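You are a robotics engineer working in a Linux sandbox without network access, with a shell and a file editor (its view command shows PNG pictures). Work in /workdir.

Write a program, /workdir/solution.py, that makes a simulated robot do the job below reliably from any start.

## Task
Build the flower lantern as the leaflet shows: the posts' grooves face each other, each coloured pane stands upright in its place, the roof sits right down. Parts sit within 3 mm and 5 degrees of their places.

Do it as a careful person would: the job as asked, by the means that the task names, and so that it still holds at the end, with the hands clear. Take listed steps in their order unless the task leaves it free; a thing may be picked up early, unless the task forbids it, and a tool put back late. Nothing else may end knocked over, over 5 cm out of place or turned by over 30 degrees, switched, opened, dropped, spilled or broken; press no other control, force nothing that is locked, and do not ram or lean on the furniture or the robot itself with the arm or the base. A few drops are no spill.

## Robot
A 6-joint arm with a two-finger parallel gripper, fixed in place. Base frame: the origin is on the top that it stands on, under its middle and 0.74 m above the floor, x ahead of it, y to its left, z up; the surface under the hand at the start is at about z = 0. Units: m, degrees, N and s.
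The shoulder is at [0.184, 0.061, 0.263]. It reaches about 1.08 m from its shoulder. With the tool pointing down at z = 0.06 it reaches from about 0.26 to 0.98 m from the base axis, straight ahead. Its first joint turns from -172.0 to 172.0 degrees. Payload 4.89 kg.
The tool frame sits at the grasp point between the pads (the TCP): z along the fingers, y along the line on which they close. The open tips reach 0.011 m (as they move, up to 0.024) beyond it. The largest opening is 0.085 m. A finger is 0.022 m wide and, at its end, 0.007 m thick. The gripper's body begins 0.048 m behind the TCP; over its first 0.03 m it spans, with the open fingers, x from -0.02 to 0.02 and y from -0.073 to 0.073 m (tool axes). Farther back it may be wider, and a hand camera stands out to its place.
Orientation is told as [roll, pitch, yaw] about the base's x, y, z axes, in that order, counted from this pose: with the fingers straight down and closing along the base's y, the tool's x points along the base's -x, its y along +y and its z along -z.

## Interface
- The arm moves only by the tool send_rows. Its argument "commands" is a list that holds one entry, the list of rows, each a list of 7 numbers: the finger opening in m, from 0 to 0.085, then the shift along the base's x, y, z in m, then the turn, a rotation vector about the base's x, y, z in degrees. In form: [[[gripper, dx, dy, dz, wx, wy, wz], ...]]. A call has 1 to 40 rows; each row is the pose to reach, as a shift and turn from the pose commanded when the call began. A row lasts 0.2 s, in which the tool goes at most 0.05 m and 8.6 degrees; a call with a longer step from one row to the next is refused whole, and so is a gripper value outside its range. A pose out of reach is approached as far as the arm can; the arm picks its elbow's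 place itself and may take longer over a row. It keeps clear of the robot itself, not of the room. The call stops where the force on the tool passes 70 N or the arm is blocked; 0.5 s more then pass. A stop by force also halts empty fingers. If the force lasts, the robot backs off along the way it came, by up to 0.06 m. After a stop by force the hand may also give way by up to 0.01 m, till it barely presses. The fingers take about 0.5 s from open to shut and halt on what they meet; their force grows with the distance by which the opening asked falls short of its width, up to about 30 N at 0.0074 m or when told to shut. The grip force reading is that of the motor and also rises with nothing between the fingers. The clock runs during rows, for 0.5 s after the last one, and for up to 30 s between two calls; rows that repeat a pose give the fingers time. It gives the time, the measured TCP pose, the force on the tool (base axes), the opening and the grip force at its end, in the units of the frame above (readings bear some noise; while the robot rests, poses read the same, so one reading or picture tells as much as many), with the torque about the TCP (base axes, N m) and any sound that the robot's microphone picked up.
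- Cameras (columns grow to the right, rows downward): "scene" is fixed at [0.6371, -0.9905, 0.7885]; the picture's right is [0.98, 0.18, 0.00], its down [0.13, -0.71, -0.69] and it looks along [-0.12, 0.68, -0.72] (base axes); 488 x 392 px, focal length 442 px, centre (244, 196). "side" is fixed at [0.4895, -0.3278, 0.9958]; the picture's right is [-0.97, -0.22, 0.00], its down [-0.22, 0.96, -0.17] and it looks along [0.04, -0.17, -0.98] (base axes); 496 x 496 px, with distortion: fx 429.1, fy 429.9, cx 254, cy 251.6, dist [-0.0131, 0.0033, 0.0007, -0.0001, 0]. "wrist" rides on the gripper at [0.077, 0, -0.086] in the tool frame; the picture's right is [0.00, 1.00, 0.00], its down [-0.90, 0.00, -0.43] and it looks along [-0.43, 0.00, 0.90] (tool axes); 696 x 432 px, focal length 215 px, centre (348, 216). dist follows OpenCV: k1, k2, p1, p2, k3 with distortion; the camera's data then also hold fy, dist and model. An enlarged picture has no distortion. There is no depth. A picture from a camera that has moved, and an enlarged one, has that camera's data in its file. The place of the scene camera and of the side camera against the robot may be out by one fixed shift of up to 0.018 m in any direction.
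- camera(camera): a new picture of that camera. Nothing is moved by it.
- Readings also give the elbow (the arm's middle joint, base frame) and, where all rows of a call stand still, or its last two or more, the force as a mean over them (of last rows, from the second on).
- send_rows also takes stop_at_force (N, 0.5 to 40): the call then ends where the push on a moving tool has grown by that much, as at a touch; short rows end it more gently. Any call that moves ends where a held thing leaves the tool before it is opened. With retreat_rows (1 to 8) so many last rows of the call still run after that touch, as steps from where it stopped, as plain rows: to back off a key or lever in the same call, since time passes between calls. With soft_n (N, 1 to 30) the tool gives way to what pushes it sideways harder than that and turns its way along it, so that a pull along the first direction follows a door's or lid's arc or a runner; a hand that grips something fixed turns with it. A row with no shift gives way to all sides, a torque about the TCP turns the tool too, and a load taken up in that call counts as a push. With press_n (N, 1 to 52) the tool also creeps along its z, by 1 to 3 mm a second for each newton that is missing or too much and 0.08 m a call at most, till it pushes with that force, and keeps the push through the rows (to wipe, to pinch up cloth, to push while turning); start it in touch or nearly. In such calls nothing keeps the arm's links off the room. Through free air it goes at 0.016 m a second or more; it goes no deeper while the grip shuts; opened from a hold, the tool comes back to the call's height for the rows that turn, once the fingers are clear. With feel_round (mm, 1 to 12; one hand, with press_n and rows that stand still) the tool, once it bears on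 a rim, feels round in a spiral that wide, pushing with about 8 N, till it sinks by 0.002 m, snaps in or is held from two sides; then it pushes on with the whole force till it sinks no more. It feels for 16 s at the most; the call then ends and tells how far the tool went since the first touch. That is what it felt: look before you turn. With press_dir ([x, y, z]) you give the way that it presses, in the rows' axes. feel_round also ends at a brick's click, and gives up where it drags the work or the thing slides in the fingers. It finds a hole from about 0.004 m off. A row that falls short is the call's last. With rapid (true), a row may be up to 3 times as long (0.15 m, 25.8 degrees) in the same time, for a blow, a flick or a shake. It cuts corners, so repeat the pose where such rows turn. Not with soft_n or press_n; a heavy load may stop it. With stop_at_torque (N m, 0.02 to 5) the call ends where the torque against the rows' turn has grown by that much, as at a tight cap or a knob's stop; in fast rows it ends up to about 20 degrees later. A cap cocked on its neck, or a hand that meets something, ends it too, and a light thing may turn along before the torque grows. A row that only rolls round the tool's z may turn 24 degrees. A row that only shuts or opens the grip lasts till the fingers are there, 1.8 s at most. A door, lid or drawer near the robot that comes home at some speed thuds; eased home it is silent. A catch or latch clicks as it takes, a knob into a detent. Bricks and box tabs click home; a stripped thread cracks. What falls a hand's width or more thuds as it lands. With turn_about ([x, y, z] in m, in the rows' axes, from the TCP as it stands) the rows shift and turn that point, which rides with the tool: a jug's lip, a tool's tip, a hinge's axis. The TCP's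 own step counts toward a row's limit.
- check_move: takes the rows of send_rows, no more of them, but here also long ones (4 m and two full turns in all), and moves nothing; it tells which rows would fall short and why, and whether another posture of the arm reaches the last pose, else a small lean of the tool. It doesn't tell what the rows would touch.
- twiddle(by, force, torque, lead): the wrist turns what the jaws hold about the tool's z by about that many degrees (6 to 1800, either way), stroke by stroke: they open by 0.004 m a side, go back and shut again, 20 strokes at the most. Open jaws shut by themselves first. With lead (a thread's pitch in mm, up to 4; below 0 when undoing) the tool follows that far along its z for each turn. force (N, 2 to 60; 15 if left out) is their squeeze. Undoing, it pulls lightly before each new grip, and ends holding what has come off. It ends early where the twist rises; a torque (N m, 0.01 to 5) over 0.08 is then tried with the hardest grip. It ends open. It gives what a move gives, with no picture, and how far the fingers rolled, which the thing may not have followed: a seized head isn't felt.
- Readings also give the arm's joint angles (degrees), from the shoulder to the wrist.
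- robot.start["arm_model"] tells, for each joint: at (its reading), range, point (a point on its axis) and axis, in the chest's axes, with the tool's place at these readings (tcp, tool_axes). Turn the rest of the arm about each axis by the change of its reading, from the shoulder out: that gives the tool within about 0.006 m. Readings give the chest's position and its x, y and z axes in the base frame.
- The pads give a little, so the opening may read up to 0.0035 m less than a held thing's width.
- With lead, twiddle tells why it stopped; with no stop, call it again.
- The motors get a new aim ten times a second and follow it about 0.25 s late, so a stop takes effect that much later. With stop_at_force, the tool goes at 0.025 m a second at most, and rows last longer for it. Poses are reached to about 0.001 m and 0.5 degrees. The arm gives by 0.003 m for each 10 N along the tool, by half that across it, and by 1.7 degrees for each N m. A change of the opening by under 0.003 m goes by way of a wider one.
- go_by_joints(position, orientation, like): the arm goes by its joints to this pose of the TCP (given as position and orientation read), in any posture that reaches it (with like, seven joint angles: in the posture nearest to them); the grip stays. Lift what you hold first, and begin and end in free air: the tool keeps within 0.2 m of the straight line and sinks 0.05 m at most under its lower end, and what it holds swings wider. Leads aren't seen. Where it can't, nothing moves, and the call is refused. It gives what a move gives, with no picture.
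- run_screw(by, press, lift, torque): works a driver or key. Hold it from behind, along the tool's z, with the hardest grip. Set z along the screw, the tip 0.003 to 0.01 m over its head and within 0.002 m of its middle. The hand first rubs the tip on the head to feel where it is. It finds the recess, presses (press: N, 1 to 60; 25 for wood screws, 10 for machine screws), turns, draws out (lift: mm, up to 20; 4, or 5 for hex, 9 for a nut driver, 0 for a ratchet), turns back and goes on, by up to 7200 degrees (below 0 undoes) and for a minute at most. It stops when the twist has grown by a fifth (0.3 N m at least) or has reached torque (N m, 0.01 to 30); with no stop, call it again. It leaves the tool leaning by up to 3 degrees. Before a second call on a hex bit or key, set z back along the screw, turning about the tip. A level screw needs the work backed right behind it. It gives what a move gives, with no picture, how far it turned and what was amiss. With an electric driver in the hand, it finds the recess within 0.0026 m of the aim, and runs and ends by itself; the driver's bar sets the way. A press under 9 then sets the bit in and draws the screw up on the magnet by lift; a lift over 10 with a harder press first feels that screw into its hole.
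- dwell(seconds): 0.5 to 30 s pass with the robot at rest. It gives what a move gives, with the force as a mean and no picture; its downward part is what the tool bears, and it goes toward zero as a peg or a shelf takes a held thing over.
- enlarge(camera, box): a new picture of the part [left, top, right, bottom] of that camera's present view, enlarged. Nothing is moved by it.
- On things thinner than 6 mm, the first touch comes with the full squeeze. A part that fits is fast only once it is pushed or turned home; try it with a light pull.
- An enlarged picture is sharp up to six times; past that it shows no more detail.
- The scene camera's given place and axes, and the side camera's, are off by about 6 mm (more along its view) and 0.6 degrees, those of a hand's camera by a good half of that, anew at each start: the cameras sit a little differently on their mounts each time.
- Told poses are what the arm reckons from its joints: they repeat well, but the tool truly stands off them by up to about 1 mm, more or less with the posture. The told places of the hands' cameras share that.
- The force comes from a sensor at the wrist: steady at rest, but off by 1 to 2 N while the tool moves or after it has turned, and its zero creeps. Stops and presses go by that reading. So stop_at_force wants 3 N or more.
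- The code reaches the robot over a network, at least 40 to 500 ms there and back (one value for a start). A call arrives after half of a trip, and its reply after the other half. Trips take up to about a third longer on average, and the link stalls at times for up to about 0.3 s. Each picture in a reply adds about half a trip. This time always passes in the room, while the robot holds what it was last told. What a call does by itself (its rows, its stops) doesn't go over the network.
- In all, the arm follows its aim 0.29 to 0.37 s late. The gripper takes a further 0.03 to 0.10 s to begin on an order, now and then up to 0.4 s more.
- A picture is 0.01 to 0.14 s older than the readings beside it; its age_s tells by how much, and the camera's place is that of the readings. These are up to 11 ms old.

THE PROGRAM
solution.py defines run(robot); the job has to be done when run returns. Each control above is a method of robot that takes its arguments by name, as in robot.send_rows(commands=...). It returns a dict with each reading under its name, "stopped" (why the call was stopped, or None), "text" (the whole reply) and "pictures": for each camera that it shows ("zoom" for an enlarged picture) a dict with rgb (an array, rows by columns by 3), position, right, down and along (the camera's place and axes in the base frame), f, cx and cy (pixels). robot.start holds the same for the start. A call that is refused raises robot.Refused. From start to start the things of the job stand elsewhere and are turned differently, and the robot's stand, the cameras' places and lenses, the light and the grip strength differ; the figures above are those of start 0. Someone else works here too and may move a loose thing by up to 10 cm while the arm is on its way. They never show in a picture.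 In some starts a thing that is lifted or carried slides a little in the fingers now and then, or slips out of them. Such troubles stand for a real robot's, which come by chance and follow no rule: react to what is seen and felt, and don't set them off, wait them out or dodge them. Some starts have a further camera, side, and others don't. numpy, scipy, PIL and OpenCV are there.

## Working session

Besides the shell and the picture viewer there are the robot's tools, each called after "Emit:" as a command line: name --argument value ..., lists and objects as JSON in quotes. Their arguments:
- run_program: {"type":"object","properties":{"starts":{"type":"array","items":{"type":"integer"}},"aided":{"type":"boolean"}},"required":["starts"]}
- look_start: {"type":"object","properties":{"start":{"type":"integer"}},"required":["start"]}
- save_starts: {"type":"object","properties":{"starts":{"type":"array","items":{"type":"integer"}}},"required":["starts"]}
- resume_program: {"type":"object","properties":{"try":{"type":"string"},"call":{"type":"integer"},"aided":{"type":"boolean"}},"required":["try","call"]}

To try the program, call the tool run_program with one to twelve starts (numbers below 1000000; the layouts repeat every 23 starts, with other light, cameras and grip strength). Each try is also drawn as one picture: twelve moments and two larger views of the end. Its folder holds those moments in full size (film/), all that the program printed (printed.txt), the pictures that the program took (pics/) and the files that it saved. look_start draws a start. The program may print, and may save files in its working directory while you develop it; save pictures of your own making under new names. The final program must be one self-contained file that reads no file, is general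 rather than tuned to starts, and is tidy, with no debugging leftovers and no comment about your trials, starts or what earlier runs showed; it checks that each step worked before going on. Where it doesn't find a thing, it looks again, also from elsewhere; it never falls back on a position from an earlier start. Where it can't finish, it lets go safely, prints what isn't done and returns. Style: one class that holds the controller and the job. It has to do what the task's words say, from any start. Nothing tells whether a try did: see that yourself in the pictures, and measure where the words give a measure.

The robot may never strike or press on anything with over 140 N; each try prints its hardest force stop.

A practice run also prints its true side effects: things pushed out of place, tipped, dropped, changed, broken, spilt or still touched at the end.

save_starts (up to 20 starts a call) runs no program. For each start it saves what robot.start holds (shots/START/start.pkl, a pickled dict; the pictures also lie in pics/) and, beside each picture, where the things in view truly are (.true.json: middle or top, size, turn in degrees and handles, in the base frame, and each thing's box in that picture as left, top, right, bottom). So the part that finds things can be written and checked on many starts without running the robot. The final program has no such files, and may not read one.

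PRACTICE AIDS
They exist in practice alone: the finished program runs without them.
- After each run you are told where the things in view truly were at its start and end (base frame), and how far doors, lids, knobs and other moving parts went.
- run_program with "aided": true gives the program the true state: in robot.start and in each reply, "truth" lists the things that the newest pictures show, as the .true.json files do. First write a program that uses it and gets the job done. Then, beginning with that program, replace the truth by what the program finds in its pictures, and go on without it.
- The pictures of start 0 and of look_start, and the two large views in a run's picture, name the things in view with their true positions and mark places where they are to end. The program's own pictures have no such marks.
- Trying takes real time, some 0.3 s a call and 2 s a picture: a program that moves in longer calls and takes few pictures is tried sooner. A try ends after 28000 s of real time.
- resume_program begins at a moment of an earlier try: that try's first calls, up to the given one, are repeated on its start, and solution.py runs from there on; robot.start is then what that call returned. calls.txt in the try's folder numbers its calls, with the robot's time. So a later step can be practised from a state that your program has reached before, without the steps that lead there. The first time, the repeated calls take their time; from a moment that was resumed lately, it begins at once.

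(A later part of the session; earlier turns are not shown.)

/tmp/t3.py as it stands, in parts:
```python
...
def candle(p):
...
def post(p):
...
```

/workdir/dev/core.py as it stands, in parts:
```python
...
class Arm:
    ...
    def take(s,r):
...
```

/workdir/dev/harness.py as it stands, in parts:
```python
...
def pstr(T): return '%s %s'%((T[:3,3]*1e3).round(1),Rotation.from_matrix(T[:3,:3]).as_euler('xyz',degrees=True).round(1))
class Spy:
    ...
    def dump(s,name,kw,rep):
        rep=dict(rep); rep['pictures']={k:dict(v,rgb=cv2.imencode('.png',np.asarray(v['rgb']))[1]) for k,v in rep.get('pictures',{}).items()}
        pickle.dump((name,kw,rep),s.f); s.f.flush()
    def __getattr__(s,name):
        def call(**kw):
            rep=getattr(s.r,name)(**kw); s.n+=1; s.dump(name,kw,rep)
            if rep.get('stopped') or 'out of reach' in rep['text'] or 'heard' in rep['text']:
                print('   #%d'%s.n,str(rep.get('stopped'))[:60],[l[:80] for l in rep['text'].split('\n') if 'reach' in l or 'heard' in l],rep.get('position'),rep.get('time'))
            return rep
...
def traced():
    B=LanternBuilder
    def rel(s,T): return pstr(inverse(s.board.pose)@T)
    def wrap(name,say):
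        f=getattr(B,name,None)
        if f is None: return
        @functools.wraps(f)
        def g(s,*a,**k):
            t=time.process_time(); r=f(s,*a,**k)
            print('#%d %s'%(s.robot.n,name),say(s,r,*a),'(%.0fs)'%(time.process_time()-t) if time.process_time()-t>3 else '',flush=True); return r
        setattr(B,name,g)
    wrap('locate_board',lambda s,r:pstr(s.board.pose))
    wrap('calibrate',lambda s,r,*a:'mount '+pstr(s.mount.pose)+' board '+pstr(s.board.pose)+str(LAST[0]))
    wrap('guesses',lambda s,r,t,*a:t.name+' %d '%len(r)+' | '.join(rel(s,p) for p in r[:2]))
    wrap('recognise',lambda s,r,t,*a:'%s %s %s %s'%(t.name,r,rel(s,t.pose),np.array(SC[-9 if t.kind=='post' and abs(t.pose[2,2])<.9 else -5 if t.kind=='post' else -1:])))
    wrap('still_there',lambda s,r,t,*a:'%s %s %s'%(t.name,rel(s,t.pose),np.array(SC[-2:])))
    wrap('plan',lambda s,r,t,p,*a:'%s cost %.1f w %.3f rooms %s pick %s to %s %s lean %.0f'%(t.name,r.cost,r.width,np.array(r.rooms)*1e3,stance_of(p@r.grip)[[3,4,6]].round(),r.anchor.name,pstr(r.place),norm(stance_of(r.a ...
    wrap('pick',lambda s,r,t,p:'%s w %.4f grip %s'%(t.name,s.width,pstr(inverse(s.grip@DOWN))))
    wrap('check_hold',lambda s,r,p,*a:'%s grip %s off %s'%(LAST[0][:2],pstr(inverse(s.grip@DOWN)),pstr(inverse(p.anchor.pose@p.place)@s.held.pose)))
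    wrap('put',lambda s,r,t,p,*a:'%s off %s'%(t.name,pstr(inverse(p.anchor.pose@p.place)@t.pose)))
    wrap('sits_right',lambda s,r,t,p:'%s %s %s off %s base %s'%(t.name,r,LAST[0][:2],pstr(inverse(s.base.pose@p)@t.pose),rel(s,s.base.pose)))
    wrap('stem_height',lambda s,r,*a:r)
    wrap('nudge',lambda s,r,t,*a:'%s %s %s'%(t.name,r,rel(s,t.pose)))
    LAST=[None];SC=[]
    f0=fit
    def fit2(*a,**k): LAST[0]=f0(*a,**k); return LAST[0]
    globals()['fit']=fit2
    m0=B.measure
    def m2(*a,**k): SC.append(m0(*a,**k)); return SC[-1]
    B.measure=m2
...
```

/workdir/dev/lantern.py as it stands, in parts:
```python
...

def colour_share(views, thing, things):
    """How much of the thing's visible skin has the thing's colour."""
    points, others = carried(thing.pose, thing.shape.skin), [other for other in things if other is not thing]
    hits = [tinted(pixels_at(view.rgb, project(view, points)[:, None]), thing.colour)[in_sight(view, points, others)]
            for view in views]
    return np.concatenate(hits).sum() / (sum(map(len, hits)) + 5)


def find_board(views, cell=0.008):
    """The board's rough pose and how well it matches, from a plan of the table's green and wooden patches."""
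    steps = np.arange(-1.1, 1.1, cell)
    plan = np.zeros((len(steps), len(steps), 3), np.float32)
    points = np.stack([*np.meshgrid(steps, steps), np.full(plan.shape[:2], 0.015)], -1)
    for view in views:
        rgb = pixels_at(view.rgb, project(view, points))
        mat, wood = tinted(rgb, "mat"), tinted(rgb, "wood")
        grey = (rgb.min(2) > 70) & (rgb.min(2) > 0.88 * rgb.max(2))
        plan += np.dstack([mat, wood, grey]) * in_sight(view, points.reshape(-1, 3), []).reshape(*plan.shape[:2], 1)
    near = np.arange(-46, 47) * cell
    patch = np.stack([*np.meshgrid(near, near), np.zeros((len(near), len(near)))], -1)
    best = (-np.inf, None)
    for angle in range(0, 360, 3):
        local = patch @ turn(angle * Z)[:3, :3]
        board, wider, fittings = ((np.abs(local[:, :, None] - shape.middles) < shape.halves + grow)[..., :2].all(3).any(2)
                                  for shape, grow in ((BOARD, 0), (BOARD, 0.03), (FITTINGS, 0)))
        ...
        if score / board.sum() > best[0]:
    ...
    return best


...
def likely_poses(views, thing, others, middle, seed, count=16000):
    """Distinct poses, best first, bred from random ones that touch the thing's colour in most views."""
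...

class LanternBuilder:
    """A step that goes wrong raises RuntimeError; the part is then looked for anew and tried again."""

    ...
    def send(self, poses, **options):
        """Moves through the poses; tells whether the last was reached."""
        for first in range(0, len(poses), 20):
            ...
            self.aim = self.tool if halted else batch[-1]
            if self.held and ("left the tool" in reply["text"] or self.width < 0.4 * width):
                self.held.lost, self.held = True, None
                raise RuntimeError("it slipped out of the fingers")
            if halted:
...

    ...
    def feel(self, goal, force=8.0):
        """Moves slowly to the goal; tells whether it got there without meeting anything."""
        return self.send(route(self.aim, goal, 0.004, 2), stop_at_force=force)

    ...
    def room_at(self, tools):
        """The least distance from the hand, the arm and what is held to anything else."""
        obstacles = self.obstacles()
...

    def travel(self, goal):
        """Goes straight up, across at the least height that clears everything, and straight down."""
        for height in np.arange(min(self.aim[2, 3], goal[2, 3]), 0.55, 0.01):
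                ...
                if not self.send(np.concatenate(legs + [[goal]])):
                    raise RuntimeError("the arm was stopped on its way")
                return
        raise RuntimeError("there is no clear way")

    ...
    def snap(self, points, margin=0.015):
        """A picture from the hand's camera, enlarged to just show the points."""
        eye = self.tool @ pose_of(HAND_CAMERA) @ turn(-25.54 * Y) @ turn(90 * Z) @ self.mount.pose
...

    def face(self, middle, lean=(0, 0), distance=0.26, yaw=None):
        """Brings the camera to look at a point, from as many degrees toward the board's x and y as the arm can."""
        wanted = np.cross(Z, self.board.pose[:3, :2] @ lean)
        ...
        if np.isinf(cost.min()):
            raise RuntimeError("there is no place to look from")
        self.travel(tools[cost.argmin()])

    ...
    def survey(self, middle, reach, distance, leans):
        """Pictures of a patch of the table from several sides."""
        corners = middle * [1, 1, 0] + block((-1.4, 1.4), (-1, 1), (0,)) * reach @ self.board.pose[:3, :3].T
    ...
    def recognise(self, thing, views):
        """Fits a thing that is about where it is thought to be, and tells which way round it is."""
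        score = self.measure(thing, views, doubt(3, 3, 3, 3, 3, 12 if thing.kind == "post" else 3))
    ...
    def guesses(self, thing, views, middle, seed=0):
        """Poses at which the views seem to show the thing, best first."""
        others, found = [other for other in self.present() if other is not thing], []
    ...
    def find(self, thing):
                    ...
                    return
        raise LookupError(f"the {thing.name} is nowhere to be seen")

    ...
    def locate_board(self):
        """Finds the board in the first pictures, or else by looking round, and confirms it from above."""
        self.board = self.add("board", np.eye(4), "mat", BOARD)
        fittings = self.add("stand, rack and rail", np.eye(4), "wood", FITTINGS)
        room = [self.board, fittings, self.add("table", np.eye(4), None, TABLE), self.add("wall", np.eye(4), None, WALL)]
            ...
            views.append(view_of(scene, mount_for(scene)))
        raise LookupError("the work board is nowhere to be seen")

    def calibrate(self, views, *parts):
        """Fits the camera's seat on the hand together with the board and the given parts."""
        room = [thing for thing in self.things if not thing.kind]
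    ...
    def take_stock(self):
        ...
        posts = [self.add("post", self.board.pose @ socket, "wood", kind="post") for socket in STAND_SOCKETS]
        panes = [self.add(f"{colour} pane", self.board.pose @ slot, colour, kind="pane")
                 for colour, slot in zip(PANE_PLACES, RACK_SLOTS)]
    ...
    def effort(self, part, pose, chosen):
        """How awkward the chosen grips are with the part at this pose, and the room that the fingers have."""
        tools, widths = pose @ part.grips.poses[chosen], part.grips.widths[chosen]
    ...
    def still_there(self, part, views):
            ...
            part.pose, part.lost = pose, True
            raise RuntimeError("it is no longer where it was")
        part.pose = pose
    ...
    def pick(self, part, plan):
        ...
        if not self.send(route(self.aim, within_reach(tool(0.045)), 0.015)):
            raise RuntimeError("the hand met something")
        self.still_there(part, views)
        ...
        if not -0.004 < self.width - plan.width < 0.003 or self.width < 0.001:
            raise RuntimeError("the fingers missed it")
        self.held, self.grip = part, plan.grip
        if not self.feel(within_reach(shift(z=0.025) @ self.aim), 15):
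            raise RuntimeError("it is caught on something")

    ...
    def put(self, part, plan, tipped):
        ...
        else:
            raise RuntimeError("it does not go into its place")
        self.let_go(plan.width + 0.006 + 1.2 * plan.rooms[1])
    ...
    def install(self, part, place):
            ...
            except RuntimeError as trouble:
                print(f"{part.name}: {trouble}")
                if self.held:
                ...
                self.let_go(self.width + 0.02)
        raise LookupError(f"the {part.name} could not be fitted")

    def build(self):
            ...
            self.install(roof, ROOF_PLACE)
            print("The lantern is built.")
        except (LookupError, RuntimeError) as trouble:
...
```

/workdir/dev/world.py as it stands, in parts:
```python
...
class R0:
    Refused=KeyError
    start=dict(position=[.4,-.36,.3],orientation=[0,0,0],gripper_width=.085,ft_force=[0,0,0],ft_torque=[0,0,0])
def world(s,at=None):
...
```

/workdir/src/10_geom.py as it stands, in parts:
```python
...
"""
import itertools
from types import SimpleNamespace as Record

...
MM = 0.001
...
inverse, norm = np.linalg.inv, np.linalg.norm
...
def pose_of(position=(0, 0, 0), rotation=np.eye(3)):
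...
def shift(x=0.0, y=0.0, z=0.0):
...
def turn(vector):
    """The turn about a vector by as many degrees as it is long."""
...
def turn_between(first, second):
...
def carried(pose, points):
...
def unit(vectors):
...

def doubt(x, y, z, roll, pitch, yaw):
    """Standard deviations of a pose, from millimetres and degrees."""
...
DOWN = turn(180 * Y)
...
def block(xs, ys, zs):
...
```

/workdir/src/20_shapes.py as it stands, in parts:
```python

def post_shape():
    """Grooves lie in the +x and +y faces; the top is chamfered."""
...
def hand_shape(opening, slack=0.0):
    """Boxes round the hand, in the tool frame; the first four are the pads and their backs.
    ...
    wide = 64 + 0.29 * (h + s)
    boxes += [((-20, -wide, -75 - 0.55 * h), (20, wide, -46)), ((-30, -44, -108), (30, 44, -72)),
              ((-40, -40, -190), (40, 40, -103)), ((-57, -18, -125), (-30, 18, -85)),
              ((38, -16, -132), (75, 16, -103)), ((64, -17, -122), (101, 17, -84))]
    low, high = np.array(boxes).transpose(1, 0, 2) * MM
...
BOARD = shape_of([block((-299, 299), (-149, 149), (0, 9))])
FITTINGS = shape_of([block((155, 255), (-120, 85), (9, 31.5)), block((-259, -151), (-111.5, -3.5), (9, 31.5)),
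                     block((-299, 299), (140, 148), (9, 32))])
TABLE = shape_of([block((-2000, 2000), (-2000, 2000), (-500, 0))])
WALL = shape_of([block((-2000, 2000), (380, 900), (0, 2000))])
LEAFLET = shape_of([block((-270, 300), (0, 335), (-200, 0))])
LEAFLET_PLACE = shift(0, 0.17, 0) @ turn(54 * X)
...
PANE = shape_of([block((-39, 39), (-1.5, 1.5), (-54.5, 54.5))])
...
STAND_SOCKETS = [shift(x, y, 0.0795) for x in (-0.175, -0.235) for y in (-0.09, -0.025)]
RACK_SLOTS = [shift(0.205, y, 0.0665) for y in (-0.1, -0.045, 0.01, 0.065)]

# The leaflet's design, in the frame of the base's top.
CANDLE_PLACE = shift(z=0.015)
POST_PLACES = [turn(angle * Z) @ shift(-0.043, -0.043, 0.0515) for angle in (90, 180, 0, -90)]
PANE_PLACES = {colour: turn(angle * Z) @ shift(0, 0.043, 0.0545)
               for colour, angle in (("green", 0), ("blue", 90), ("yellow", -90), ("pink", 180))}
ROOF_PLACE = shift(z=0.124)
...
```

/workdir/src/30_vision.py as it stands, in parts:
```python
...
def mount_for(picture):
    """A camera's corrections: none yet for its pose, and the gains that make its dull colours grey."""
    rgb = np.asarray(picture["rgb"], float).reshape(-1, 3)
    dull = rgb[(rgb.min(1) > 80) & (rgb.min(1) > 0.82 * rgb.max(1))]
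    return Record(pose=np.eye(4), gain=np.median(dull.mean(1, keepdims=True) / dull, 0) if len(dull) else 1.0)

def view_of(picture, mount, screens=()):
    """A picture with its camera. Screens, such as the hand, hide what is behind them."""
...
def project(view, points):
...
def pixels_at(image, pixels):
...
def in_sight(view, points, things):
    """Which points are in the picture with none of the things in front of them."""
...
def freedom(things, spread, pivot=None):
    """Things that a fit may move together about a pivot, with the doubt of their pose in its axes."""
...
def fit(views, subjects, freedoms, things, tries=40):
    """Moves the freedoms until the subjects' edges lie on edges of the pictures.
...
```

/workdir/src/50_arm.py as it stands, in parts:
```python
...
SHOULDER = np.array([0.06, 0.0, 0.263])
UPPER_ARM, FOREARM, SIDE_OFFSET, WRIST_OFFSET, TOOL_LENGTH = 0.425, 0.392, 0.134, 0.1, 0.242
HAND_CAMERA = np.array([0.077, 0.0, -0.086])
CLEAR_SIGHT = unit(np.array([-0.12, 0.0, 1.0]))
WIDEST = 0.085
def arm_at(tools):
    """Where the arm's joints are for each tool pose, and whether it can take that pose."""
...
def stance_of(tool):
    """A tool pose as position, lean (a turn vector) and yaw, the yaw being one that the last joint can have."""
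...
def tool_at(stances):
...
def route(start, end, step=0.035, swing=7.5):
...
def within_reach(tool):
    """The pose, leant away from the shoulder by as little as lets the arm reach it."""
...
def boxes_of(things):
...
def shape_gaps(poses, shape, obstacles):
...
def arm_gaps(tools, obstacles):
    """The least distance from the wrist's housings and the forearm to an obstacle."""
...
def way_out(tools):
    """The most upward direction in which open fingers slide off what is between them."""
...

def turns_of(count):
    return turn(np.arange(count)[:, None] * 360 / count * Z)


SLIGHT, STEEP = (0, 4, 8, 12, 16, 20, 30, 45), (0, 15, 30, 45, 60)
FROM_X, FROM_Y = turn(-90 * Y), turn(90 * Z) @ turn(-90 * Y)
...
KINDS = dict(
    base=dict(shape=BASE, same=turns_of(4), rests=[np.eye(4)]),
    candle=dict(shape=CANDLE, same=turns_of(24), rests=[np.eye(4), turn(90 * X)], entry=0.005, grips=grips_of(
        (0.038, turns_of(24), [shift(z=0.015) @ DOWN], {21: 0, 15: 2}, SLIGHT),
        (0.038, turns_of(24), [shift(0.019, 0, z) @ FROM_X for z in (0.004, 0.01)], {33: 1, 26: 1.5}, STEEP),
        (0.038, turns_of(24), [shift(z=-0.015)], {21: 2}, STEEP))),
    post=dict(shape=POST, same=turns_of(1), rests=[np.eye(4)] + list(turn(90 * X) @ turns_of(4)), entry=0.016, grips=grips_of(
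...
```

View /tmp/a.png

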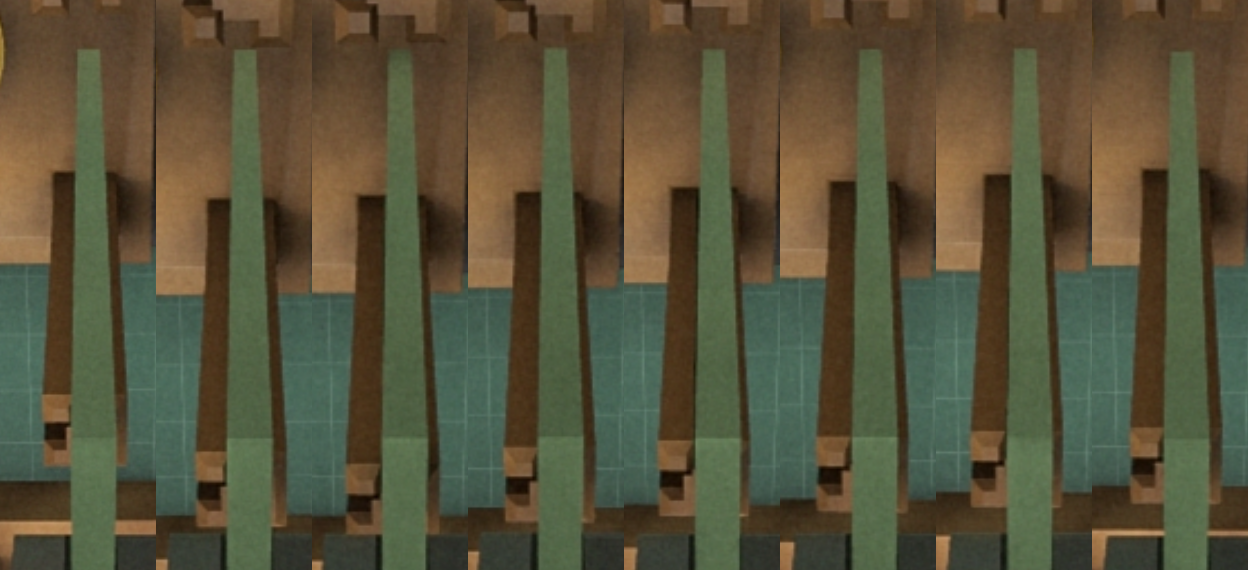

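```bash
cd /workdir && cp -r src /tmp/src_v1 && python - <<'E'
import re
def sub(path,a,b):
    s=open(path).read(); assert s.count(a)==1,(path,a,s.count(a)); open(path,'w').write(s.replace(a,b))
sub('src/30_vision.py','''    dull = rgb[(rgb.min(1) > 80) & (rgb.min(1) > 0.82 * rgb.max(1))]
''','''    red, green, blue = rgb.T
    dull = rgb[(rgb.min(1) > 60) & (rgb.min(1) > 0.62 * rgb.max(1)) & (green ** 2 < 1.25 * red * blue)]
''')
sub('src/10_geom.py','''def doubt(''','''def levelled(pose):
    """The pose, set straight if one of its axes is all but vertical, as when a thing rests on something flat."""
    axis = pose[:3, np.abs(pose[2, :3]).argmax()]
    tilt = np.degrees(np.cross(axis, Z)) * np.sign(axis[2])
    return pose_of(pose[:3, 3], (turn(tilt) @ pose)[:3, :3]) if norm(tilt) < 2 else pose


def turns_of(count):
    return turn(np.arange(count)[:, None] * 360 / count * Z)


def most_like(poses, model):
    return poses[norm(turn_between(model, poses), axis=1).argmin()]


def doubt(''')
sub('src/50_arm.py','''def turns_of(count):
    return turn(np.arange(count)[:, None] * 360 / count * Z)


''','')
sub('src/20_shapes.py','''((-30, -44, -108), (30, 44, -72)),
              ((-40, -40, -190), (40, 40, -103)), ((-57, -18, -125), (-30, 18, -85)),
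              ((38, -16, -132), (75, 16, -103)), ((64, -17, -122), (101, 17, -84))]''','''((-24, -44, -108), (24, 44, -72)),
              ((-40, -40, -190), (40, 40, -103)), ((-57, -18, -125), (-30, 18, -85)),
              ((38, -16, -132), (75, 16, -103)), ((64, -17, -122), (101, 17, -84))]''')
sub('src/50_arm.py','''        (0.038, turns_of(24), [shift(z=0.015) @ DOWN], {21: 0, 15: 2}, SLIGHT),
''','''        (0.038, turns_of(24), [shift(z=0.015) @ DOWN], {21: 0, 15: 2}, SLIGHT),
        (0.038, turns_of(24), [shift(x, 0, 0.015) @ DOWN for x in (-0.005, 0.005)], {21: 1, 15: 2.5}, range(0, 20, 2)),
''')
E
cat > src/60_job.py <<'E'

# ---------------------------------------------------------------- the job

class LanternBuilder:
    """A step that goes wrong raises RuntimeError and is tried again; LookupError ends the job."""

    def __init__(self, robot):
        self.robot = robot
        self.held = self.grip = self.grip_index = self.mount = self.board = self.base = None
        self.things, self.parts = [], []
        self.opening = WIDEST
        self.read(robot.start)
        self.aim = self.tool

    # ------------------------------------------------------------ moving

    def read(self, reply):
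        axes = Rotation.from_euler("xyz", reply["orientation"], degrees=True).as_matrix()
        self.tool, self.width = pose_of(reply["position"], axes) @ DOWN, reply["gripper_width"]
        if self.held:
            self.held.pose = self.tool @ inverse(self.grip)

    def send(self, poses, **options):
        """Moves through the poses; tells whether the last was reached."""
        for first in range(0, len(poses), 30):
            batch = poses[first:first + 30]
            rows = np.c_[np.full(len(batch), self.opening), batch[:, :3, 3] - self.aim[:3, 3],
                         turn_between(self.aim, batch)]
            width = self.width
            reply = self.robot.send_rows(commands=[rows.tolist()], **options)
            self.read(reply)
            halted = reply["stopped"] or "out of reach" in reply["text"]
            self.aim = self.tool if halted else batch[-1]
            if self.held and ("left the tool" in reply["text"] or self.width < 0.4 * width):
                self.held.lost, self.held = True, None
                raise RuntimeError("it slipped out of the fingers")
            if halted:
                return False
        return True

    def set_fingers(self, opening):
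        self.opening = float(np.clip(opening, 0, WIDEST))
        self.send(np.array([self.aim] * 3))

    def feel(self, goal, force=8.0, step=0.004):
        """Moves slowly to the goal; tells whether it got there without meeting anything."""
        return self.send(route(self.aim, goal, step, 2), stop_at_force=force)

    def obstacles(self, *ignored):
        return boxes_of(without(self.present(), self.held, *ignored))

    def room_at(self, tools):
        """The least distance from the hand, the arm and what is held to anything else."""
        obstacles, hand = self.obstacles(), hand_shape(self.width, max(self.opening - self.width, 0) / 2)
        room = np.minimum(shape_gaps(tools, hand, obstacles).min(1), arm_gaps(tools, obstacles))
        if self.held:
            room = np.minimum(room, shape_gaps(tools @ inverse(self.grip), self.held.shape, obstacles).min(1))
        return room

    def travel(self, goal):
        """Goes straight up, across at the least height that clears everything, and straight down."""
        lowest = (max if any(thing.lost for thing in self.things) else min)(self.aim[2, 3], goal[2, 3])
        for height in lowest + np.arange(0, 0.4, 0.01):
            start, end = (within_reach(shift(z=max(height - pose[2, 3], 0)) @ pose) for pose in (self.aim, goal))
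            if self.room_at(np.r_[[start], route(start, end, 0.015)]).min() > 0.02:
                corners = [self.aim, start, end, goal]
                legs = [route(a, b) for a, b in zip(corners, corners[1:]) if not np.allclose(a, b, atol=1e-4)]
                if not self.send(np.concatenate(legs + [[goal]])):
                    raise RuntimeError("the arm was stopped on its way")
                return
        raise RuntimeError("there is no clear way")

    def rise(self, height):
        self.send(route(self.aim, within_reach(shift(z=max(height - self.aim[2, 3], 0)) @ self.aim)))

    # ------------------------------------------------------------ seeing

    def present(self):
        """The things whose places are known; fitted parts go wherever the base goes."""
        for part in self.parts:
            if part.fitted:
                part.pose, part.lost = self.base.pose @ part.place, self.base.lost
        return [thing for thing in self.things if not thing.lost]

    def joined_to(self, anchor):
        """The base with the parts fitted to it, or the board with the rest of the room."""
        return [anchor] + [thing for thing in without(self.present(), anchor) if (thing.fitted if anchor.kind else not thing.kind)]

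    def hand_view(self, picture):
        return view_of(picture, self.mount, [Record(pose=self.tool, shape=hand_shape(self.width))])

    def snap(self, points, margin=0.015):
        """A picture from the hand's camera, enlarged to just show the points."""
        local = carried(inverse(self.tool @ HAND_CAMERA @ self.mount.pose), points)
        wide = self.robot.start["pictures"]["wrist"]
        size = np.array(np.shape(wide["rgb"])[1::-1])
        pixels = np.concatenate([(local[:, :2] + side) / np.maximum(local[:, 2:], 0.03) for side in (margin, -margin)])
        pixels = np.clip(pixels * wide["f"] + [wide["cx"], wide["cy"]], 0, size)
        half = size / 2 * max((np.ptp(pixels, axis=0) / size).max(), 1 / 6)
        middle = np.clip((pixels.min(0) + pixels.max(0)) / 2, half, size - half)
        box = np.rint(np.r_[middle - half, middle + half]).astype(int).tolist()
        return self.hand_view(self.robot.enlarge(camera="wrist", box=box)["pictures"]["zoom"])

    def face(self, middle, lean=(0, 0), distance=0.26, yaw=None):
        """Brings the camera to look at a point, from as many degrees toward the board's x and y as the arm can."""
        wanted = np.cross(Z, self.board.pose[:3, :2] @ lean)
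        outward = unit(np.cross(middle - SHOULDER, Z))
        heading = arm_at(pose_of(middle) @ DOWN).heading
        yaw = stance_of(self.aim)[6] if yaw is None else yaw + stance_of(self.board.pose @ DOWN)[6]
        share, out, swing, back = np.array(list(itertools.product(
            (1, 0.6, 0.3), (0, 8, 16, 24, 32), (0, -30, 30, -60, 60, -90, 90), (0, 0.04, 0.08, 0.14)))).T
        yaws = np.clip((yaw + swing - heading + 180) % 360 - 180, -135, 135) + heading
        tools = tool_at(np.c_[np.tile(middle, (len(out), 1)), np.outer(share, wanted) + np.outer(out, outward), yaws])
        tools = tools @ pose_of(-HAND_CAMERA[:3, 3] - np.outer(distance + back, CLEAR_SIGHT))
        cost = 4 * (1 - share) + out / 10 + np.abs(swing) / 50 + back / 0.05
        cost[~arm_at(tools).able | (self.room_at(tools) < 0.03) | (tools[:, 2, 3] < 0.17)] = np.inf
        if np.isinf(cost.min()):
            raise RuntimeError("there is no place to look from")
        self.travel(tools[cost.argmin()])

    def look(self, points, *where):
        self.face((points.min(0) + points.max(0)) / 2, *where)
        return self.snap(points)

    def survey(self, middle, reach, distance, leans):
        """Pictures of a patch of the table from several sides."""
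        corners = middle * [1, 1, 0] + block((-1.4, 1.4), (-1, 1), (0,)) * reach @ self.board.pose[:3, :3].T
        if not self.held:
            self.opening = WIDEST
        return [self.look(corners, lean, distance, 90) for lean in leans]

    def measure(self, thing, views, spread):
        """Fits a resting thing to the views; gives how well its edges and colour then match."""
        others = without(self.present(), thing)
        support = fit(views, [thing], [freedom([thing], spread)], [thing, *others])[0]
        thing.pose = levelled(thing.pose)
        return support * min(colour_share(views, thing, others) / 0.6, 1)

    def best_pose(self, thing, poses, views, spread):
        results = []
        for thing.pose in poses:
            results.append((self.measure(thing, views, spread), thing.pose))
        score, thing.pose = max(results, key=lambda result: result[0])
        return score

    def recognise(self, thing, views):
        """Fits a thing that is about where it is thought to be, and tells which way round it is."""
        self.measure(thing, views, doubt(3, 3, 3, 3, 3, 12 if thing.kind == "post" else 3))
        ways = thing.pose[None]
        if thing.kind in ("candle", "post", "pane"):
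            ways = thing.pose @ turn(np.outer((0, 180), X))
            if abs(thing.pose[2, 2]) > 0.9:
                ways = ways[ways[:, 2, 2] > 0]
            elif thing.kind == "pane":
                ways = ways[[int(leaf_height(views, thing, without(self.present(), thing)) > 0)]]
        if thing.kind == "post":
            ways = np.concatenate(ways[:, None] @ turns_of(4))
        thing.sure = self.best_pose(thing, ways, views, doubt(0.5, 0.5, 1, 0.3, 0.3, 3)) > 0.4
        thing.lost = not thing.sure
        if thing.kind == "candle":
            thing.pose = most_like(thing.pose @ turns_of(360), self.board.pose)
        return thing.sure

    def inspect(self, thing):
        points = corners_of(thing)
        return self.recognise(thing, [self.look(points, lean) for lean in ((-22, -10), (22, -10), (0, 20))])

    def guesses(self, thing, views, middle, seed=0):
        """Poses at which the views seem to show the thing, best first."""
        others, found = without(self.present(), thing), []
        twins = [other for other in others if other.kind == thing.kind or other is self.board]
        for thing.pose in likely_poses(views, thing, others, middle, seed) + thing.haunts:
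            score = self.measure(thing, views, doubt(2, 2, 2, 3, 3, 6))
            if score > 0.25 and shape_gaps(thing.pose[None], thing.shape, boxes_of(twins)).min() > -0.006:
                found.append((score, thing.pose))
        return [pose for _, pose in sorted(found, key=lambda guess: -guess[0])]

    def find(self, thing):
        """Makes sure of a thing's pose: looks where it should be, round there, then over the board and beside it."""
        if not thing.lost and (thing.sure or self.inspect(thing)):
            return
        places = [thing.pose[:3, 3].copy(), *carried(self.board.pose, np.array(
            [(0, -0.05, 0), (-0.27, -0.1, 0), (0, -0.3, 0), (0.27, -0.1, 0), (-0.3, 0.15, 0), (0, 0.08, 0)]))]
        for seed, middle in enumerate(places):
            views = self.survey(middle, 0.17, 0.42, ((-18, -12), (18, -12), (18, 12), (-18, 12)))
            for pose in self.guesses(thing, views, middle, seed)[:2]:
                thing.pose, thing.lost = pose, False
                if self.inspect(thing):
                    return
        raise LookupError(f"the {thing.name} is nowhere to be seen")

    def find_base(self, like):
        """Of the base's four equal sides, that one counts as its back which is most like the given pose's."""
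        self.find(self.base)
        self.base.pose = most_like(self.base.pose @ self.base.same, like)

    # ------------------------------------------------------------ taking stock

    def add(self, name, pose, colour, shape=None, kind=None):
        thing = Record(name=name, pose=pose, colour=colour, kind=kind, lost=False, sure=False, fitted=False,
                       haunts=[], tries=0, **KINDS.get(kind, dict(shape=shape)))
        self.things.append(thing)
        return thing

    def locate_board(self):
        """Finds the board in the first pictures, or else by looking round, and confirms it from above."""
        self.board = self.add("board", np.eye(4), "mat", BOARD)
        fittings = self.add("stand, rack and rail", np.eye(4), "wood", FITTINGS)
        room = [self.board, fittings, self.add("table", np.eye(4), None, TABLE), self.add("wall", np.eye(4), None, WALL)]
        leaflet = self.add("leaflet", np.eye(4), "cream", LEAFLET)
        views = [view_of(picture, mount_for(picture)) for picture in self.robot.start["pictures"].values()]
        self.rise(0.4)
        for heading in (0, -45, 45, -90, 90):
            score, pose = find_board(views)
            for thing in room:
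                thing.pose = pose
            leaflet.pose = pose @ LEAFLET_PLACE
            if score > 0.25:
                self.face((pose @ shift(0, -0.06, 0))[:3, 3], (0, -5), 0.52, 90)
            else:
                self.send(route(self.aim, turn(heading * Z) @ shift(0.55, 0, 0.45) @ DOWN))
            picture = self.robot.camera(camera="wrist")["pictures"]["wrist"]
            self.mount = mount_for(picture)
            views = [self.hand_view(picture)]
            support = fit(views, room[:2], [freedom(self.things, doubt(12, 12, 0.1, 0.1, 0.1, 2)),
                                            freedom([self.mount], doubt(1, 1, 4, 0.4, 0.4, 0.1))], self.things, 200)
            if support.min() > 0.4:
                return views
            scene = self.robot.camera(camera="scene")["pictures"]["scene"]
            views.append(view_of(scene, mount_for(scene)))
        raise LookupError("the work board is nowhere to be seen")

    def calibrate(self, views, *parts):
        """Fits the camera's seat on the hand together with the board and the given parts."""
        room = self.joined_to(self.board)
        freedoms = [freedom([self.mount], doubt(3, 3, 3, 0.4, 0.4, 0.4))]
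        freedoms += [freedom(group, doubt(3, 3, 0.5, 0.05, 0.05, 0.5)) for group in (room, *([part] for part in parts))]
        fit(views, [*room[:2], *parts], freedoms, self.present())

    def take_stock(self):
        """Finds the board and every part, calibrates the hand's camera, and lists the parts in the leaflet's order."""
        views = self.locate_board()
        middle = (self.board.pose @ shift(0, -0.06, 0))[:3, 3]
        overview = self.survey(middle, 0.23, 0.5, ((-16, -12), (16, -12), (0, 12)))
        self.calibrate(views + overview)
        posts = [self.add("post", self.board.pose @ socket, "wood", kind="post") for socket in STAND_SOCKETS]
        shares = {colour: [colour_share(overview, Record(pose=self.board.pose @ slot, shape=PANE, colour=colour), self.things)
                           for slot in RACK_SLOTS] for colour in PANE_PLACES}
        order = max(itertools.permutations(PANE_PLACES), key=lambda row: sum(shares[c][k] for k, c in enumerate(row)))
        panes = [self.add(f"{colour} pane", self.board.pose @ RACK_SLOTS[order.index(colour)], colour, kind="pane")
                 for colour in PANE_PLACES]
        for kind, colour in (("base", "wood"), ("roof", "wood"), ("candle", "cream")):
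            part = self.add(kind, pose_of(middle), colour, kind=kind)
            guesses = self.guesses(part, overview, middle)
            part.pose, part.lost = (guesses + [pose_of(middle)])[0], not guesses
        self.base, roof, candle = self.things[-3:]
        if self.base.lost:
            self.find(self.base)
        groups = [(panes, ((-20, 0), 0.3, 0), ((-20, -25), 0.3, 45)),
                  ([self.base], ((0, -20), 0.24, 90), ((20, 10), 0.24, 0), ((-20, 10), 0.24, -90)),
                  (posts, ((15, 15), 0.26, -45), ((-15, -15), 0.26, 0))]
        close = [[self.look(corners_of(*parts), *where) for where in places] for parts, *places in groups]
        self.calibrate(overview + sum(close, []), self.base)
        for (parts, *_), pictures in zip(groups, close):
            for part in parts:
                self.recognise(part, pictures)
        self.find_base(self.board.pose)
        for part in self.things:
            if part.lost:
                self.find(part)
        posts = min(itertools.permutations(posts), key=lambda row: sum(
            norm(turn_between(post.pose, self.base.pose @ place)) for post, place in zip(row, POST_PLACES)))
        self.parts = [candle, *posts, *panes, roof]
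        for part, part.place in zip(self.parts, [CANDLE_PLACE, *POST_PLACES, *PANE_PLACES.values(), ROOF_PLACE]):
            part.fitted = False

    # ------------------------------------------------------------ choosing grips

    def effort(self, part, pose, chosen):
        """How awkward the chosen grips are with the part at this pose, and the room that the fingers have."""
        tools, widths = pose @ part.grips.poses[chosen], part.grips.widths[chosen]
        arm, lean = arm_at(tools), np.degrees(np.arccos(np.clip(-tools[:, 2, 2], -1, 1)))
        twist = np.degrees(np.arccos(np.clip((tools[:, :3, 0] * arm.link).sum(1), -1, 1)))
        cost = (lean / 35) ** 2 + lean / 50 + (twist / 150) ** 2 + 30 * np.maximum(arm.span - 0.79, 0)
        room = np.where(arm.able & (lean < 72) & (twist < 150), 0.01, -1.0)
        ground = [thing for thing in self.things if thing.name in ("board", "table")]
        others, itself = self.obstacles(part, *ground), boxes_of([Record(pose=pose, shape=part.shape)])
        for width, (out, up) in itertools.product(set(widths), ((0, 0), (0.02, 0), (0.04, 0), (0.04, 0.035), (0.04, 0.08))):
            live = np.nonzero((room > 0) & (widths == width))[0]
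            if len(live):
                hand = hand_shape(width, 0.003)
                moved = pose_of(out * way_out(tools[live]) + up * Z) @ tools[live]
                spare = np.where(np.arange(len(hand.halves)) < 4, 0, 0.002)
                fits = ((shape_gaps(moved, hand, boxes_of(ground)) > spare).all(1) & (arm_gaps(moved, self.obstacles(part)) > 0.01)
                        & (shape_gaps(moved, hand, itself)[:, 4:] > 0.001).all(1))
                room[live] = np.minimum(room[live], np.where(fits, (shape_gaps(moved, hand, others) - spare).min(1), -1))
        return np.where(room > 0, cost + 3 * (1 - room / 0.01) ** 2, np.inf), room

    def plan(self, part, goals):
        """The easiest grip that takes the part to one of the goals, or None; a held part keeps its grip."""
        first, room = self.effort(part, part.pose, np.arange(len(part.grips.costs)))
        first, best = first + part.grips.costs, None
        if self.held:
            first = np.where(np.arange(len(first)) == self.grip_index, 0, np.inf)
        for goal, same in itertools.product(goals, part.same):
            target = goal.anchor.pose @ goal.place @ same
            extra = goal.cost + norm(turn_between(part.pose, target)) / 300
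            chosen = np.nonzero(first + extra < (best.cost if best else np.inf))[0]
            if len(chosen):
                second, room_there = self.effort(part, target, chosen)
                k = np.argmin(first[chosen] + second)
                index, cost = chosen[k], first[chosen[k]] + second[k] + extra
                if cost < (best.cost if best else np.inf):
                    best = Record(anchor=goal.anchor, place=goal.place @ same, entry=goal.entry, cost=cost, index=index,
                                  grip=part.grips.poses[index], width=part.grips.widths[index], rooms=(room[index], room_there[k]),
                                  tipped=min(norm(part.pose[2, :3] - target[2, :3]), 1))
        return best

    def seats_for(self, part):
        """The part's place; a pane that is held by its edges is let go higher up and slides home."""
        return [Record(anchor=self.base, place=shift(z=height) @ part.place, entry=part.entry - height, cost=100 * height)
                for height in ((0, 0.03, 0.045, 0.06) if part.kind == "pane" else (0,))]

    def rests_for(self, part):
        """Free places to set a part down for a better grip: upright, or else lying with its top toward the robot."""
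        places = [(slot, 0.02) for slot in RACK_SLOTS if part.kind == "pane"]
        for spot, rest, yaw in itertools.product(FREE_SPOTS, part.rests, turns_of(8)):
            if part.kind != "pane" or rest[2, 2] < 0.5:
                places.append((pose_of(spot) @ yaw @ shift(z=-carried(rest, part.shape.points)[:, 2].min()) @ rest, 0))
        goals = []
        for place, entry in places:
            pose = self.board.pose @ place
            lying = 12 + 3 * pose[:3, 2] @ unit(pose[:3, 3]) if place[2, 2] < 0.5 else 0
            if shape_gaps(shift(z=entry + 0.01)[None] @ pose, part.shape, self.obstacles(part)).min() > 0.008:
                goals.append(Record(anchor=self.board, place=place, entry=entry, cost=lying + 4 * norm((pose - part.pose)[:2, 3])))
        return sorted(goals, key=lambda goal: goal.cost)

    # ------------------------------------------------------------ handling parts

    def still_there(self, part, views):
        views.append(self.snap(corners_of(part)))
        pose = part.pose
        score = self.measure(part, views[-1:], doubt(1.5, 1.5, 1.5, 1, 1, 1))
        part.pose = pose
        if score < 0.35:
            raise RuntimeError("it is no longer where it was")
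        self.measure(part, views, doubt(1, 1, 0.5, 0.1, 0.1, 0.7))

    def pick(self, part, plan):
        def tool(out):
            return pose_of(out * way_out(part.pose @ plan.grip)) @ part.pose @ plan.grip

        self.opening = min(plan.width + 0.006 + 1.6 * plan.rooms[0], WIDEST)
        views, part.sure = [], False
        self.travel(within_reach(shift(z=0.06) @ tool(0.045)))
        self.still_there(part, views)
        if not self.feel(within_reach(tool(0.04)), step=0.005):
            raise RuntimeError("the hand met something")
        self.still_there(part, views)
        if self.feel(tool(0.006)):
            self.feel(pose_of((tool(0) - self.tool)[:3, 3]) @ self.aim, 5, 0.002)
        if norm((tool(0) - self.tool)[:3, 3]) > 0.003:
            raise RuntimeError("the hand met something")
        self.set_fingers(0)
        if not -0.004 < self.width - plan.width < 0.003 or self.width < 0.001:
            raise RuntimeError("the fingers missed it")
        part.haunts = [part.pose, plan.anchor.pose @ plan.place]
        self.held, self.grip, self.grip_index = part, plan.grip, plan.index
        if not self.feel(within_reach(shift(z=0.025) @ self.aim), 15):
            self.held = None
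            raise RuntimeError("it is caught on something")

    def check_hold(self, plan):
        """Measures in the same pictures how the held part sits in the fingers and where its place is.

        Tells whether what bears that place is where it was thought to be."""
        part, group = self.held, self.joined_to(plan.anchor)
        points = corners_of(part)
        foot = points[points[:, 2] < points[:, 2].min() + 0.003]
        nearest = foot[norm(foot - (self.tool @ HAND_CAMERA)[:3, 3], axis=1).argmin()]
        seat = Record(pose=plan.anchor.pose @ plan.place, shape=part.shape)
        views = [self.snap(points, 0.01), self.snap(nearest[None], 0.025),
                 self.snap(corners_of(*group) if plan.anchor.kind else corners_of(seat), 0.02)]
        planned = self.tool @ inverse(plan.grip)
        part.pose = part.pose if plan.tipped > 0.2 else shift(z=(part.pose - planned)[2, 3]) @ planned
        closing = unit(self.tool[:3, 1] * [1, 1, 0])
        pivot = pose_of(self.tool[:3, 3], np.c_[np.cross(closing, Z), closing, Z])
        spread = doubt(0.8 + 2 * plan.tipped, 0.5, 4, 0.3, 0.3 + 2 * plan.tipped, 1.5 if part.kind == "roof" else 0.4)
        support = fit(views, [part, *(group if plan.anchor.kind else group[:2])],
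                      [freedom([part], spread, pivot), freedom(group, SLIDING)], self.present())
        self.grip = inverse(part.pose) @ self.tool
        return support[1] > 0.45

    def put(self, part, plan):
        """Lowers the held part into its place, searching a little to the sides if it stands on the rim."""
        down = -plan.place[2, :3]
        foot = down[None] * (part.shape.points @ down).max()

        def above(height):
            return within_reach(shift(z=plan.entry + height) @ plan.anchor.pose @ plan.place @ self.grip)

        def miss(aside=(0, 0, 0)):
            return (carried(plan.anchor.pose @ plan.place, foot + aside) - carried(part.pose, foot))[0]

        def lower(height, aside=(0, 0, 0), force=5, step=0.004):
            return miss()[2] + height > 0 or self.feel(pose_of(miss(aside) + height * Z) @ self.aim, force, step)

        self.travel(above(0.03))
        if not self.check_hold(plan) and plan.anchor is self.base:
            self.base.sure = False
            self.find_base(self.base.pose)
            self.travel(above(0.03))
            self.check_hold(plan)
        for aside in SEARCH_PATTERN:
            self.feel(pose_of(miss(aside) - miss()) @ above(0.017))
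            lower(plan.entry + 0.009, aside)
            self.check_hold(plan)
            for height, step in ((plan.entry + 0.002, 0.004), (plan.entry - 0.005, 0.0015), (0.003, 0.004), (-0.004, 0.0015)):
                if not lower(height, aside * (height > 0.003), 5, step):
                    break
            if abs(miss()[2]) > 0.002:
                self.check_hold(plan)
            if 0.002 < -miss()[2] < plan.entry - 0.005:
                lower(-0.003, force=12, step=0.003)
            if -miss()[2] < np.clip(plan.entry / 2, 0.002, 0.015):
                return self.let_go(plan.width + 0.006 + 1.2 * plan.rooms[1])
            self.feel(above(0.025), 25)
        raise RuntimeError("it does not go into its place")

    def let_go(self, opening):
        self.held = None
        self.set_fingers(opening)
        self.feel(within_reach(pose_of(0.04 * way_out(self.aim)) @ self.aim), 15)

    def sits_right(self, part, views):
        seat = most_like(self.base.pose @ part.place @ part.same, part.pose)
        part.fitted = False
        spread = doubt(0.2, 1.5, 2, 2, 0.5, 2) if part.kind == "pane" else doubt(1.5, 1.5, 2, 2, 2, 2)
        score = self.best_pose(part, [seat, shift(z=(part.pose - seat)[2, 3]) @ seat], views, spread)
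        twist = turn_between(seat, part.pose)[:2 if part.kind == "candle" else 3]
        return score > 0.3 and norm((part.pose - seat)[:3, 3]) < 0.0026 and norm(twist) < 4

    def check_lantern(self, parts):
        """Looks whether the parts are in their places, and once more from other sides if any seems not to be."""
        for leans in (((-12, -12), (12, 5)), ((15, -20), (-15, 15), (0, 0))):
            if parts:
                views = [self.look(corners_of(self.base, *parts), lean) for lean in leans]
                group = self.joined_to(self.base)
                fit(views, group, [freedom(group, SLIDING)], self.present())
                for part in parts:
                    part.fitted = self.sits_right(part, views)
                parts = [part for part in parts if not part.fitted]

    def work_on(self, part):
        """One go at a part: it is put in its place, or else set down where it is easier to take."""
        if not self.held:
            self.find(part)
        plan = not self.held and self.plan(part, self.seats_for(part)) or self.plan(part, self.rests_for(part))
        if not plan:
            raise LookupError(f"there is no way to move the {part.name}")
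        if not self.held:
            self.pick(part, plan)
        self.put(part, plan)
        if plan.anchor is self.base:
            self.check_lantern([part] + [other for other in self.parts if other.fitted and part.kind != "roof"])

    def withdraw(self):
        """Sets down anything that is still held, and lifts the hand clear."""
        with contextlib.suppress(RuntimeError):
            if self.held:
                self.feel(shift(z=-corners_of(self.held)[:, 2].min()) @ self.aim, 4)
                self.let_go(self.width + 0.015)
        self.rise(0.4)

    def build(self):
        try:
            self.take_stock()
            while part := next((part for part in self.parts if not part.fitted), None):
                part.tries += 1
                if part.tries > 12:
                    raise LookupError(f"the {part.name} could not be fitted")
                try:
                    self.work_on(part)
                except (RuntimeError, self.robot.Refused) as trouble:
                    print(f"{part.name}: {trouble}")
                    if not self.held:
                        self.let_go(max(self.opening, self.width + 0.008))
            print("The lantern is built.")
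        except (LookupError, RuntimeError, self.robot.Refused) as trouble:
            left = ", ".join(part.name for part in self.parts if not part.fitted) or "all parts"
            print(f"Not done, because {trouble}. Still to be fitted: {left}.")
        self.withdraw()


def run(robot):
    LanternBuilder(robot).build()
E
cat > dev/ed.py <<'E'
def sub(path,a,b):
    import glob
    path=path if '/' in path else glob.glob('/workdir/src/%s*'%path)[0]
    s=open(path).read(); assert s.count(a)==1,(path,a,s.count(a)); open(path,'w').write(s.replace(a,b))
E
PYTHONPATH=dev python - <<'E'
from ed import sub
sub('10','import itertools\n','import contextlib\nimport itertools\n')
sub('50','HAND_CAMERA = np.array([0.077, 0.0, -0.086])','HAND_CAMERA = shift(0.077, 0.0, -0.086) @ turn(-25.54 * Y) @ turn(90 * Z)')
sub('20','''
# The leaflet's design''','''FREE_SPOTS = [(0.06, 0.07, 0.009), (-0.02, 0.075, 0.009), (0.11, -0.1, 0.009), (-0.1, -0.23, 0), (0.06, -0.23, 0)]

# The leaflet's design''')
sub('20','''def post_shape():''','''def corners_of(*things):
    return np.vstack([carried(thing.pose, thing.shape.points) for thing in things])


def without(things, *some):
    return [thing for thing in things if not any(thing is other for other in some)]


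def post_shape():''')
sub('40','''    points, others = carried(thing.pose, thing.shape.skin), [other for other in things if other is not thing]
''','''    points = carried(thing.pose, thing.shape.skin)
''')
sub('40','def colour_share(views, thing, things):','def colour_share(views, thing, others):')
sub('40','''def find_board(''','''def leaf_height(views, pane, others):
    """The summed heights of the dark leaves in a pane's print; they belong below its middle."""
    spots = block(np.arange(-30, 31), (0,), np.arange(-48, 49)) * MM
    points, total = carried(pane.pose, spots), 0
    for view in views:
        rgb = pixels_at(view.rgb, project(view, points)[:, None])[:, 0]
        leaf = (rgb.max(1) < 0.55 * np.median(rgb.max(1))) & (rgb[:, 1] > 0.97 * rgb.max(1))
        total += spots[leaf & in_sight(view, points, others), 2].sum()
    return total


def find_board(''')
sub('60','''class LanternBuilder:''','''SLIDING = doubt(1.5, 1.5, 0.2, 0.02, 0.02, 0.7)
SEARCH_PATTERN = MM * np.array([(0, 0, 0), (1.2, 0, 0), (-1.2, 0, 0), (0, 1.2, 0), (0, -1.2, 0), (2.2, 0, 0), (-2.2, 0, 0)])


class LanternBuilder:''')
sub('60','''        for part, part.place in zip(self.parts, [CANDLE_PLACE, *POST_PLACES, *PANE_PLACES.values(), ROOF_PLACE]):
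            part.fitted = False
''','''        for part, place in zip(self.parts, [CANDLE_PLACE, *POST_PLACES, *PANE_PLACES.values(), ROOF_PLACE]):
            part.place = place
''')
H='/workdir/dev/harness.py'
sub(H,"lambda s,r,t,p,*a:'%s cost %.1f w %.3f rooms %s pick %s to %s %s lean %.0f'%(t.name,r.cost,r.width,np.array(r.rooms)*1e3,stance_of(p@r.grip)","lambda s,r,t,*a:'%s cost %.1f w %.3f rooms %s pick %s to %s %s lean %.0f'%(t.name,r.cost,r.width,np.array(r.rooms)*1e3,stance_of(t.pose@r.grip)")
sub(H,"lambda s,r,t,p:'%s %s %s off %s base %s'%(t.name,r,LAST[0][:2],pstr(inverse(s.base.pose@p)@t.pose),rel(s,s.base.pose)))","lambda s,r,t,p:'%s %s %s off %s base %s'%(t.name,r,np.array(SC[-2:]),pstr(inverse(s.base.pose@t.place)@t.pose),rel(s,s.base.pose)))")
E
python build.py && cat > /tmp/w2.py <<'E'
import sys,time;sys.path.insert(0,'dev')
from world import *
for s in range(23):
    j=world(s if s!=15 else 38)
    if not j.candle: print(s,'no candle'); continue
    j.candle.pose=most_like(j.candle.pose@turns_of(360),j.board.pose)
    j.candle.place=CANDLE_PLACE
    t=time.time();p=j.plan(j.candle,j.seats_for(j.candle))
    if not p or p.rooms[0]<.009: print(s,((inverse(j.board.pose)@j.candle.pose)[:3,3]*1e3).round(),p and (round(p.cost,1),np.array(p.rooms)*1e3,stance_of(j.candle.pose@p.grip)[[3,4,6]].round(),pstr(p.grip@DOWN)),'%.1fs'%(time.time()-t))
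E
python /tmp/w2.py
```

```text
3 [ 146. -140.   24.] (np.float64(1.7), array([8.6513, 4.    ]), array([   3.,   -3., -135.]), '[-0.  -0.9 17.6] [  0.   4. -90.]') 0.6s
6 [293. -29.  24.] None 0.0s
11 [114. -14.  24.] (np.float64(1.4), array([7.8857, 4.    ]), array([ -3.,  -2., -60.]), '[-0.9  0.2 17.6] [  0.  -4. -15.]') 0.5s
14 [-187. -133.   24.] (np.float64(3.5), array([8.945, 4.   ]), array([ 14., -14.,  45.]), '[-0.  -5.4 19.3] [  0. -20.  90.]') 0.4s
15 [290. -72.  24.] (np.float64(2.4), array([6.2157, 4.    ]), array([ -6.,  -6., -45.]), '[-1.9  0.  18.2] [ 0. -8.  0.]') 0.1s
19 [102. -43.  24.] (np.float64(1.2), array([8.4954, 4.    ]), array([ -0.,  -0., -75.]), '[-0.   0.  16.9] [ -0.   0. -30.]') 0.7s
20 [139. 119.  24.] (np.float64(1.7), array([8.468, 4.   ]), array([ 0., -0., 45.]), '[-0.  -0.  16.9] [ 0. -0. 90.]') 0.4s
```

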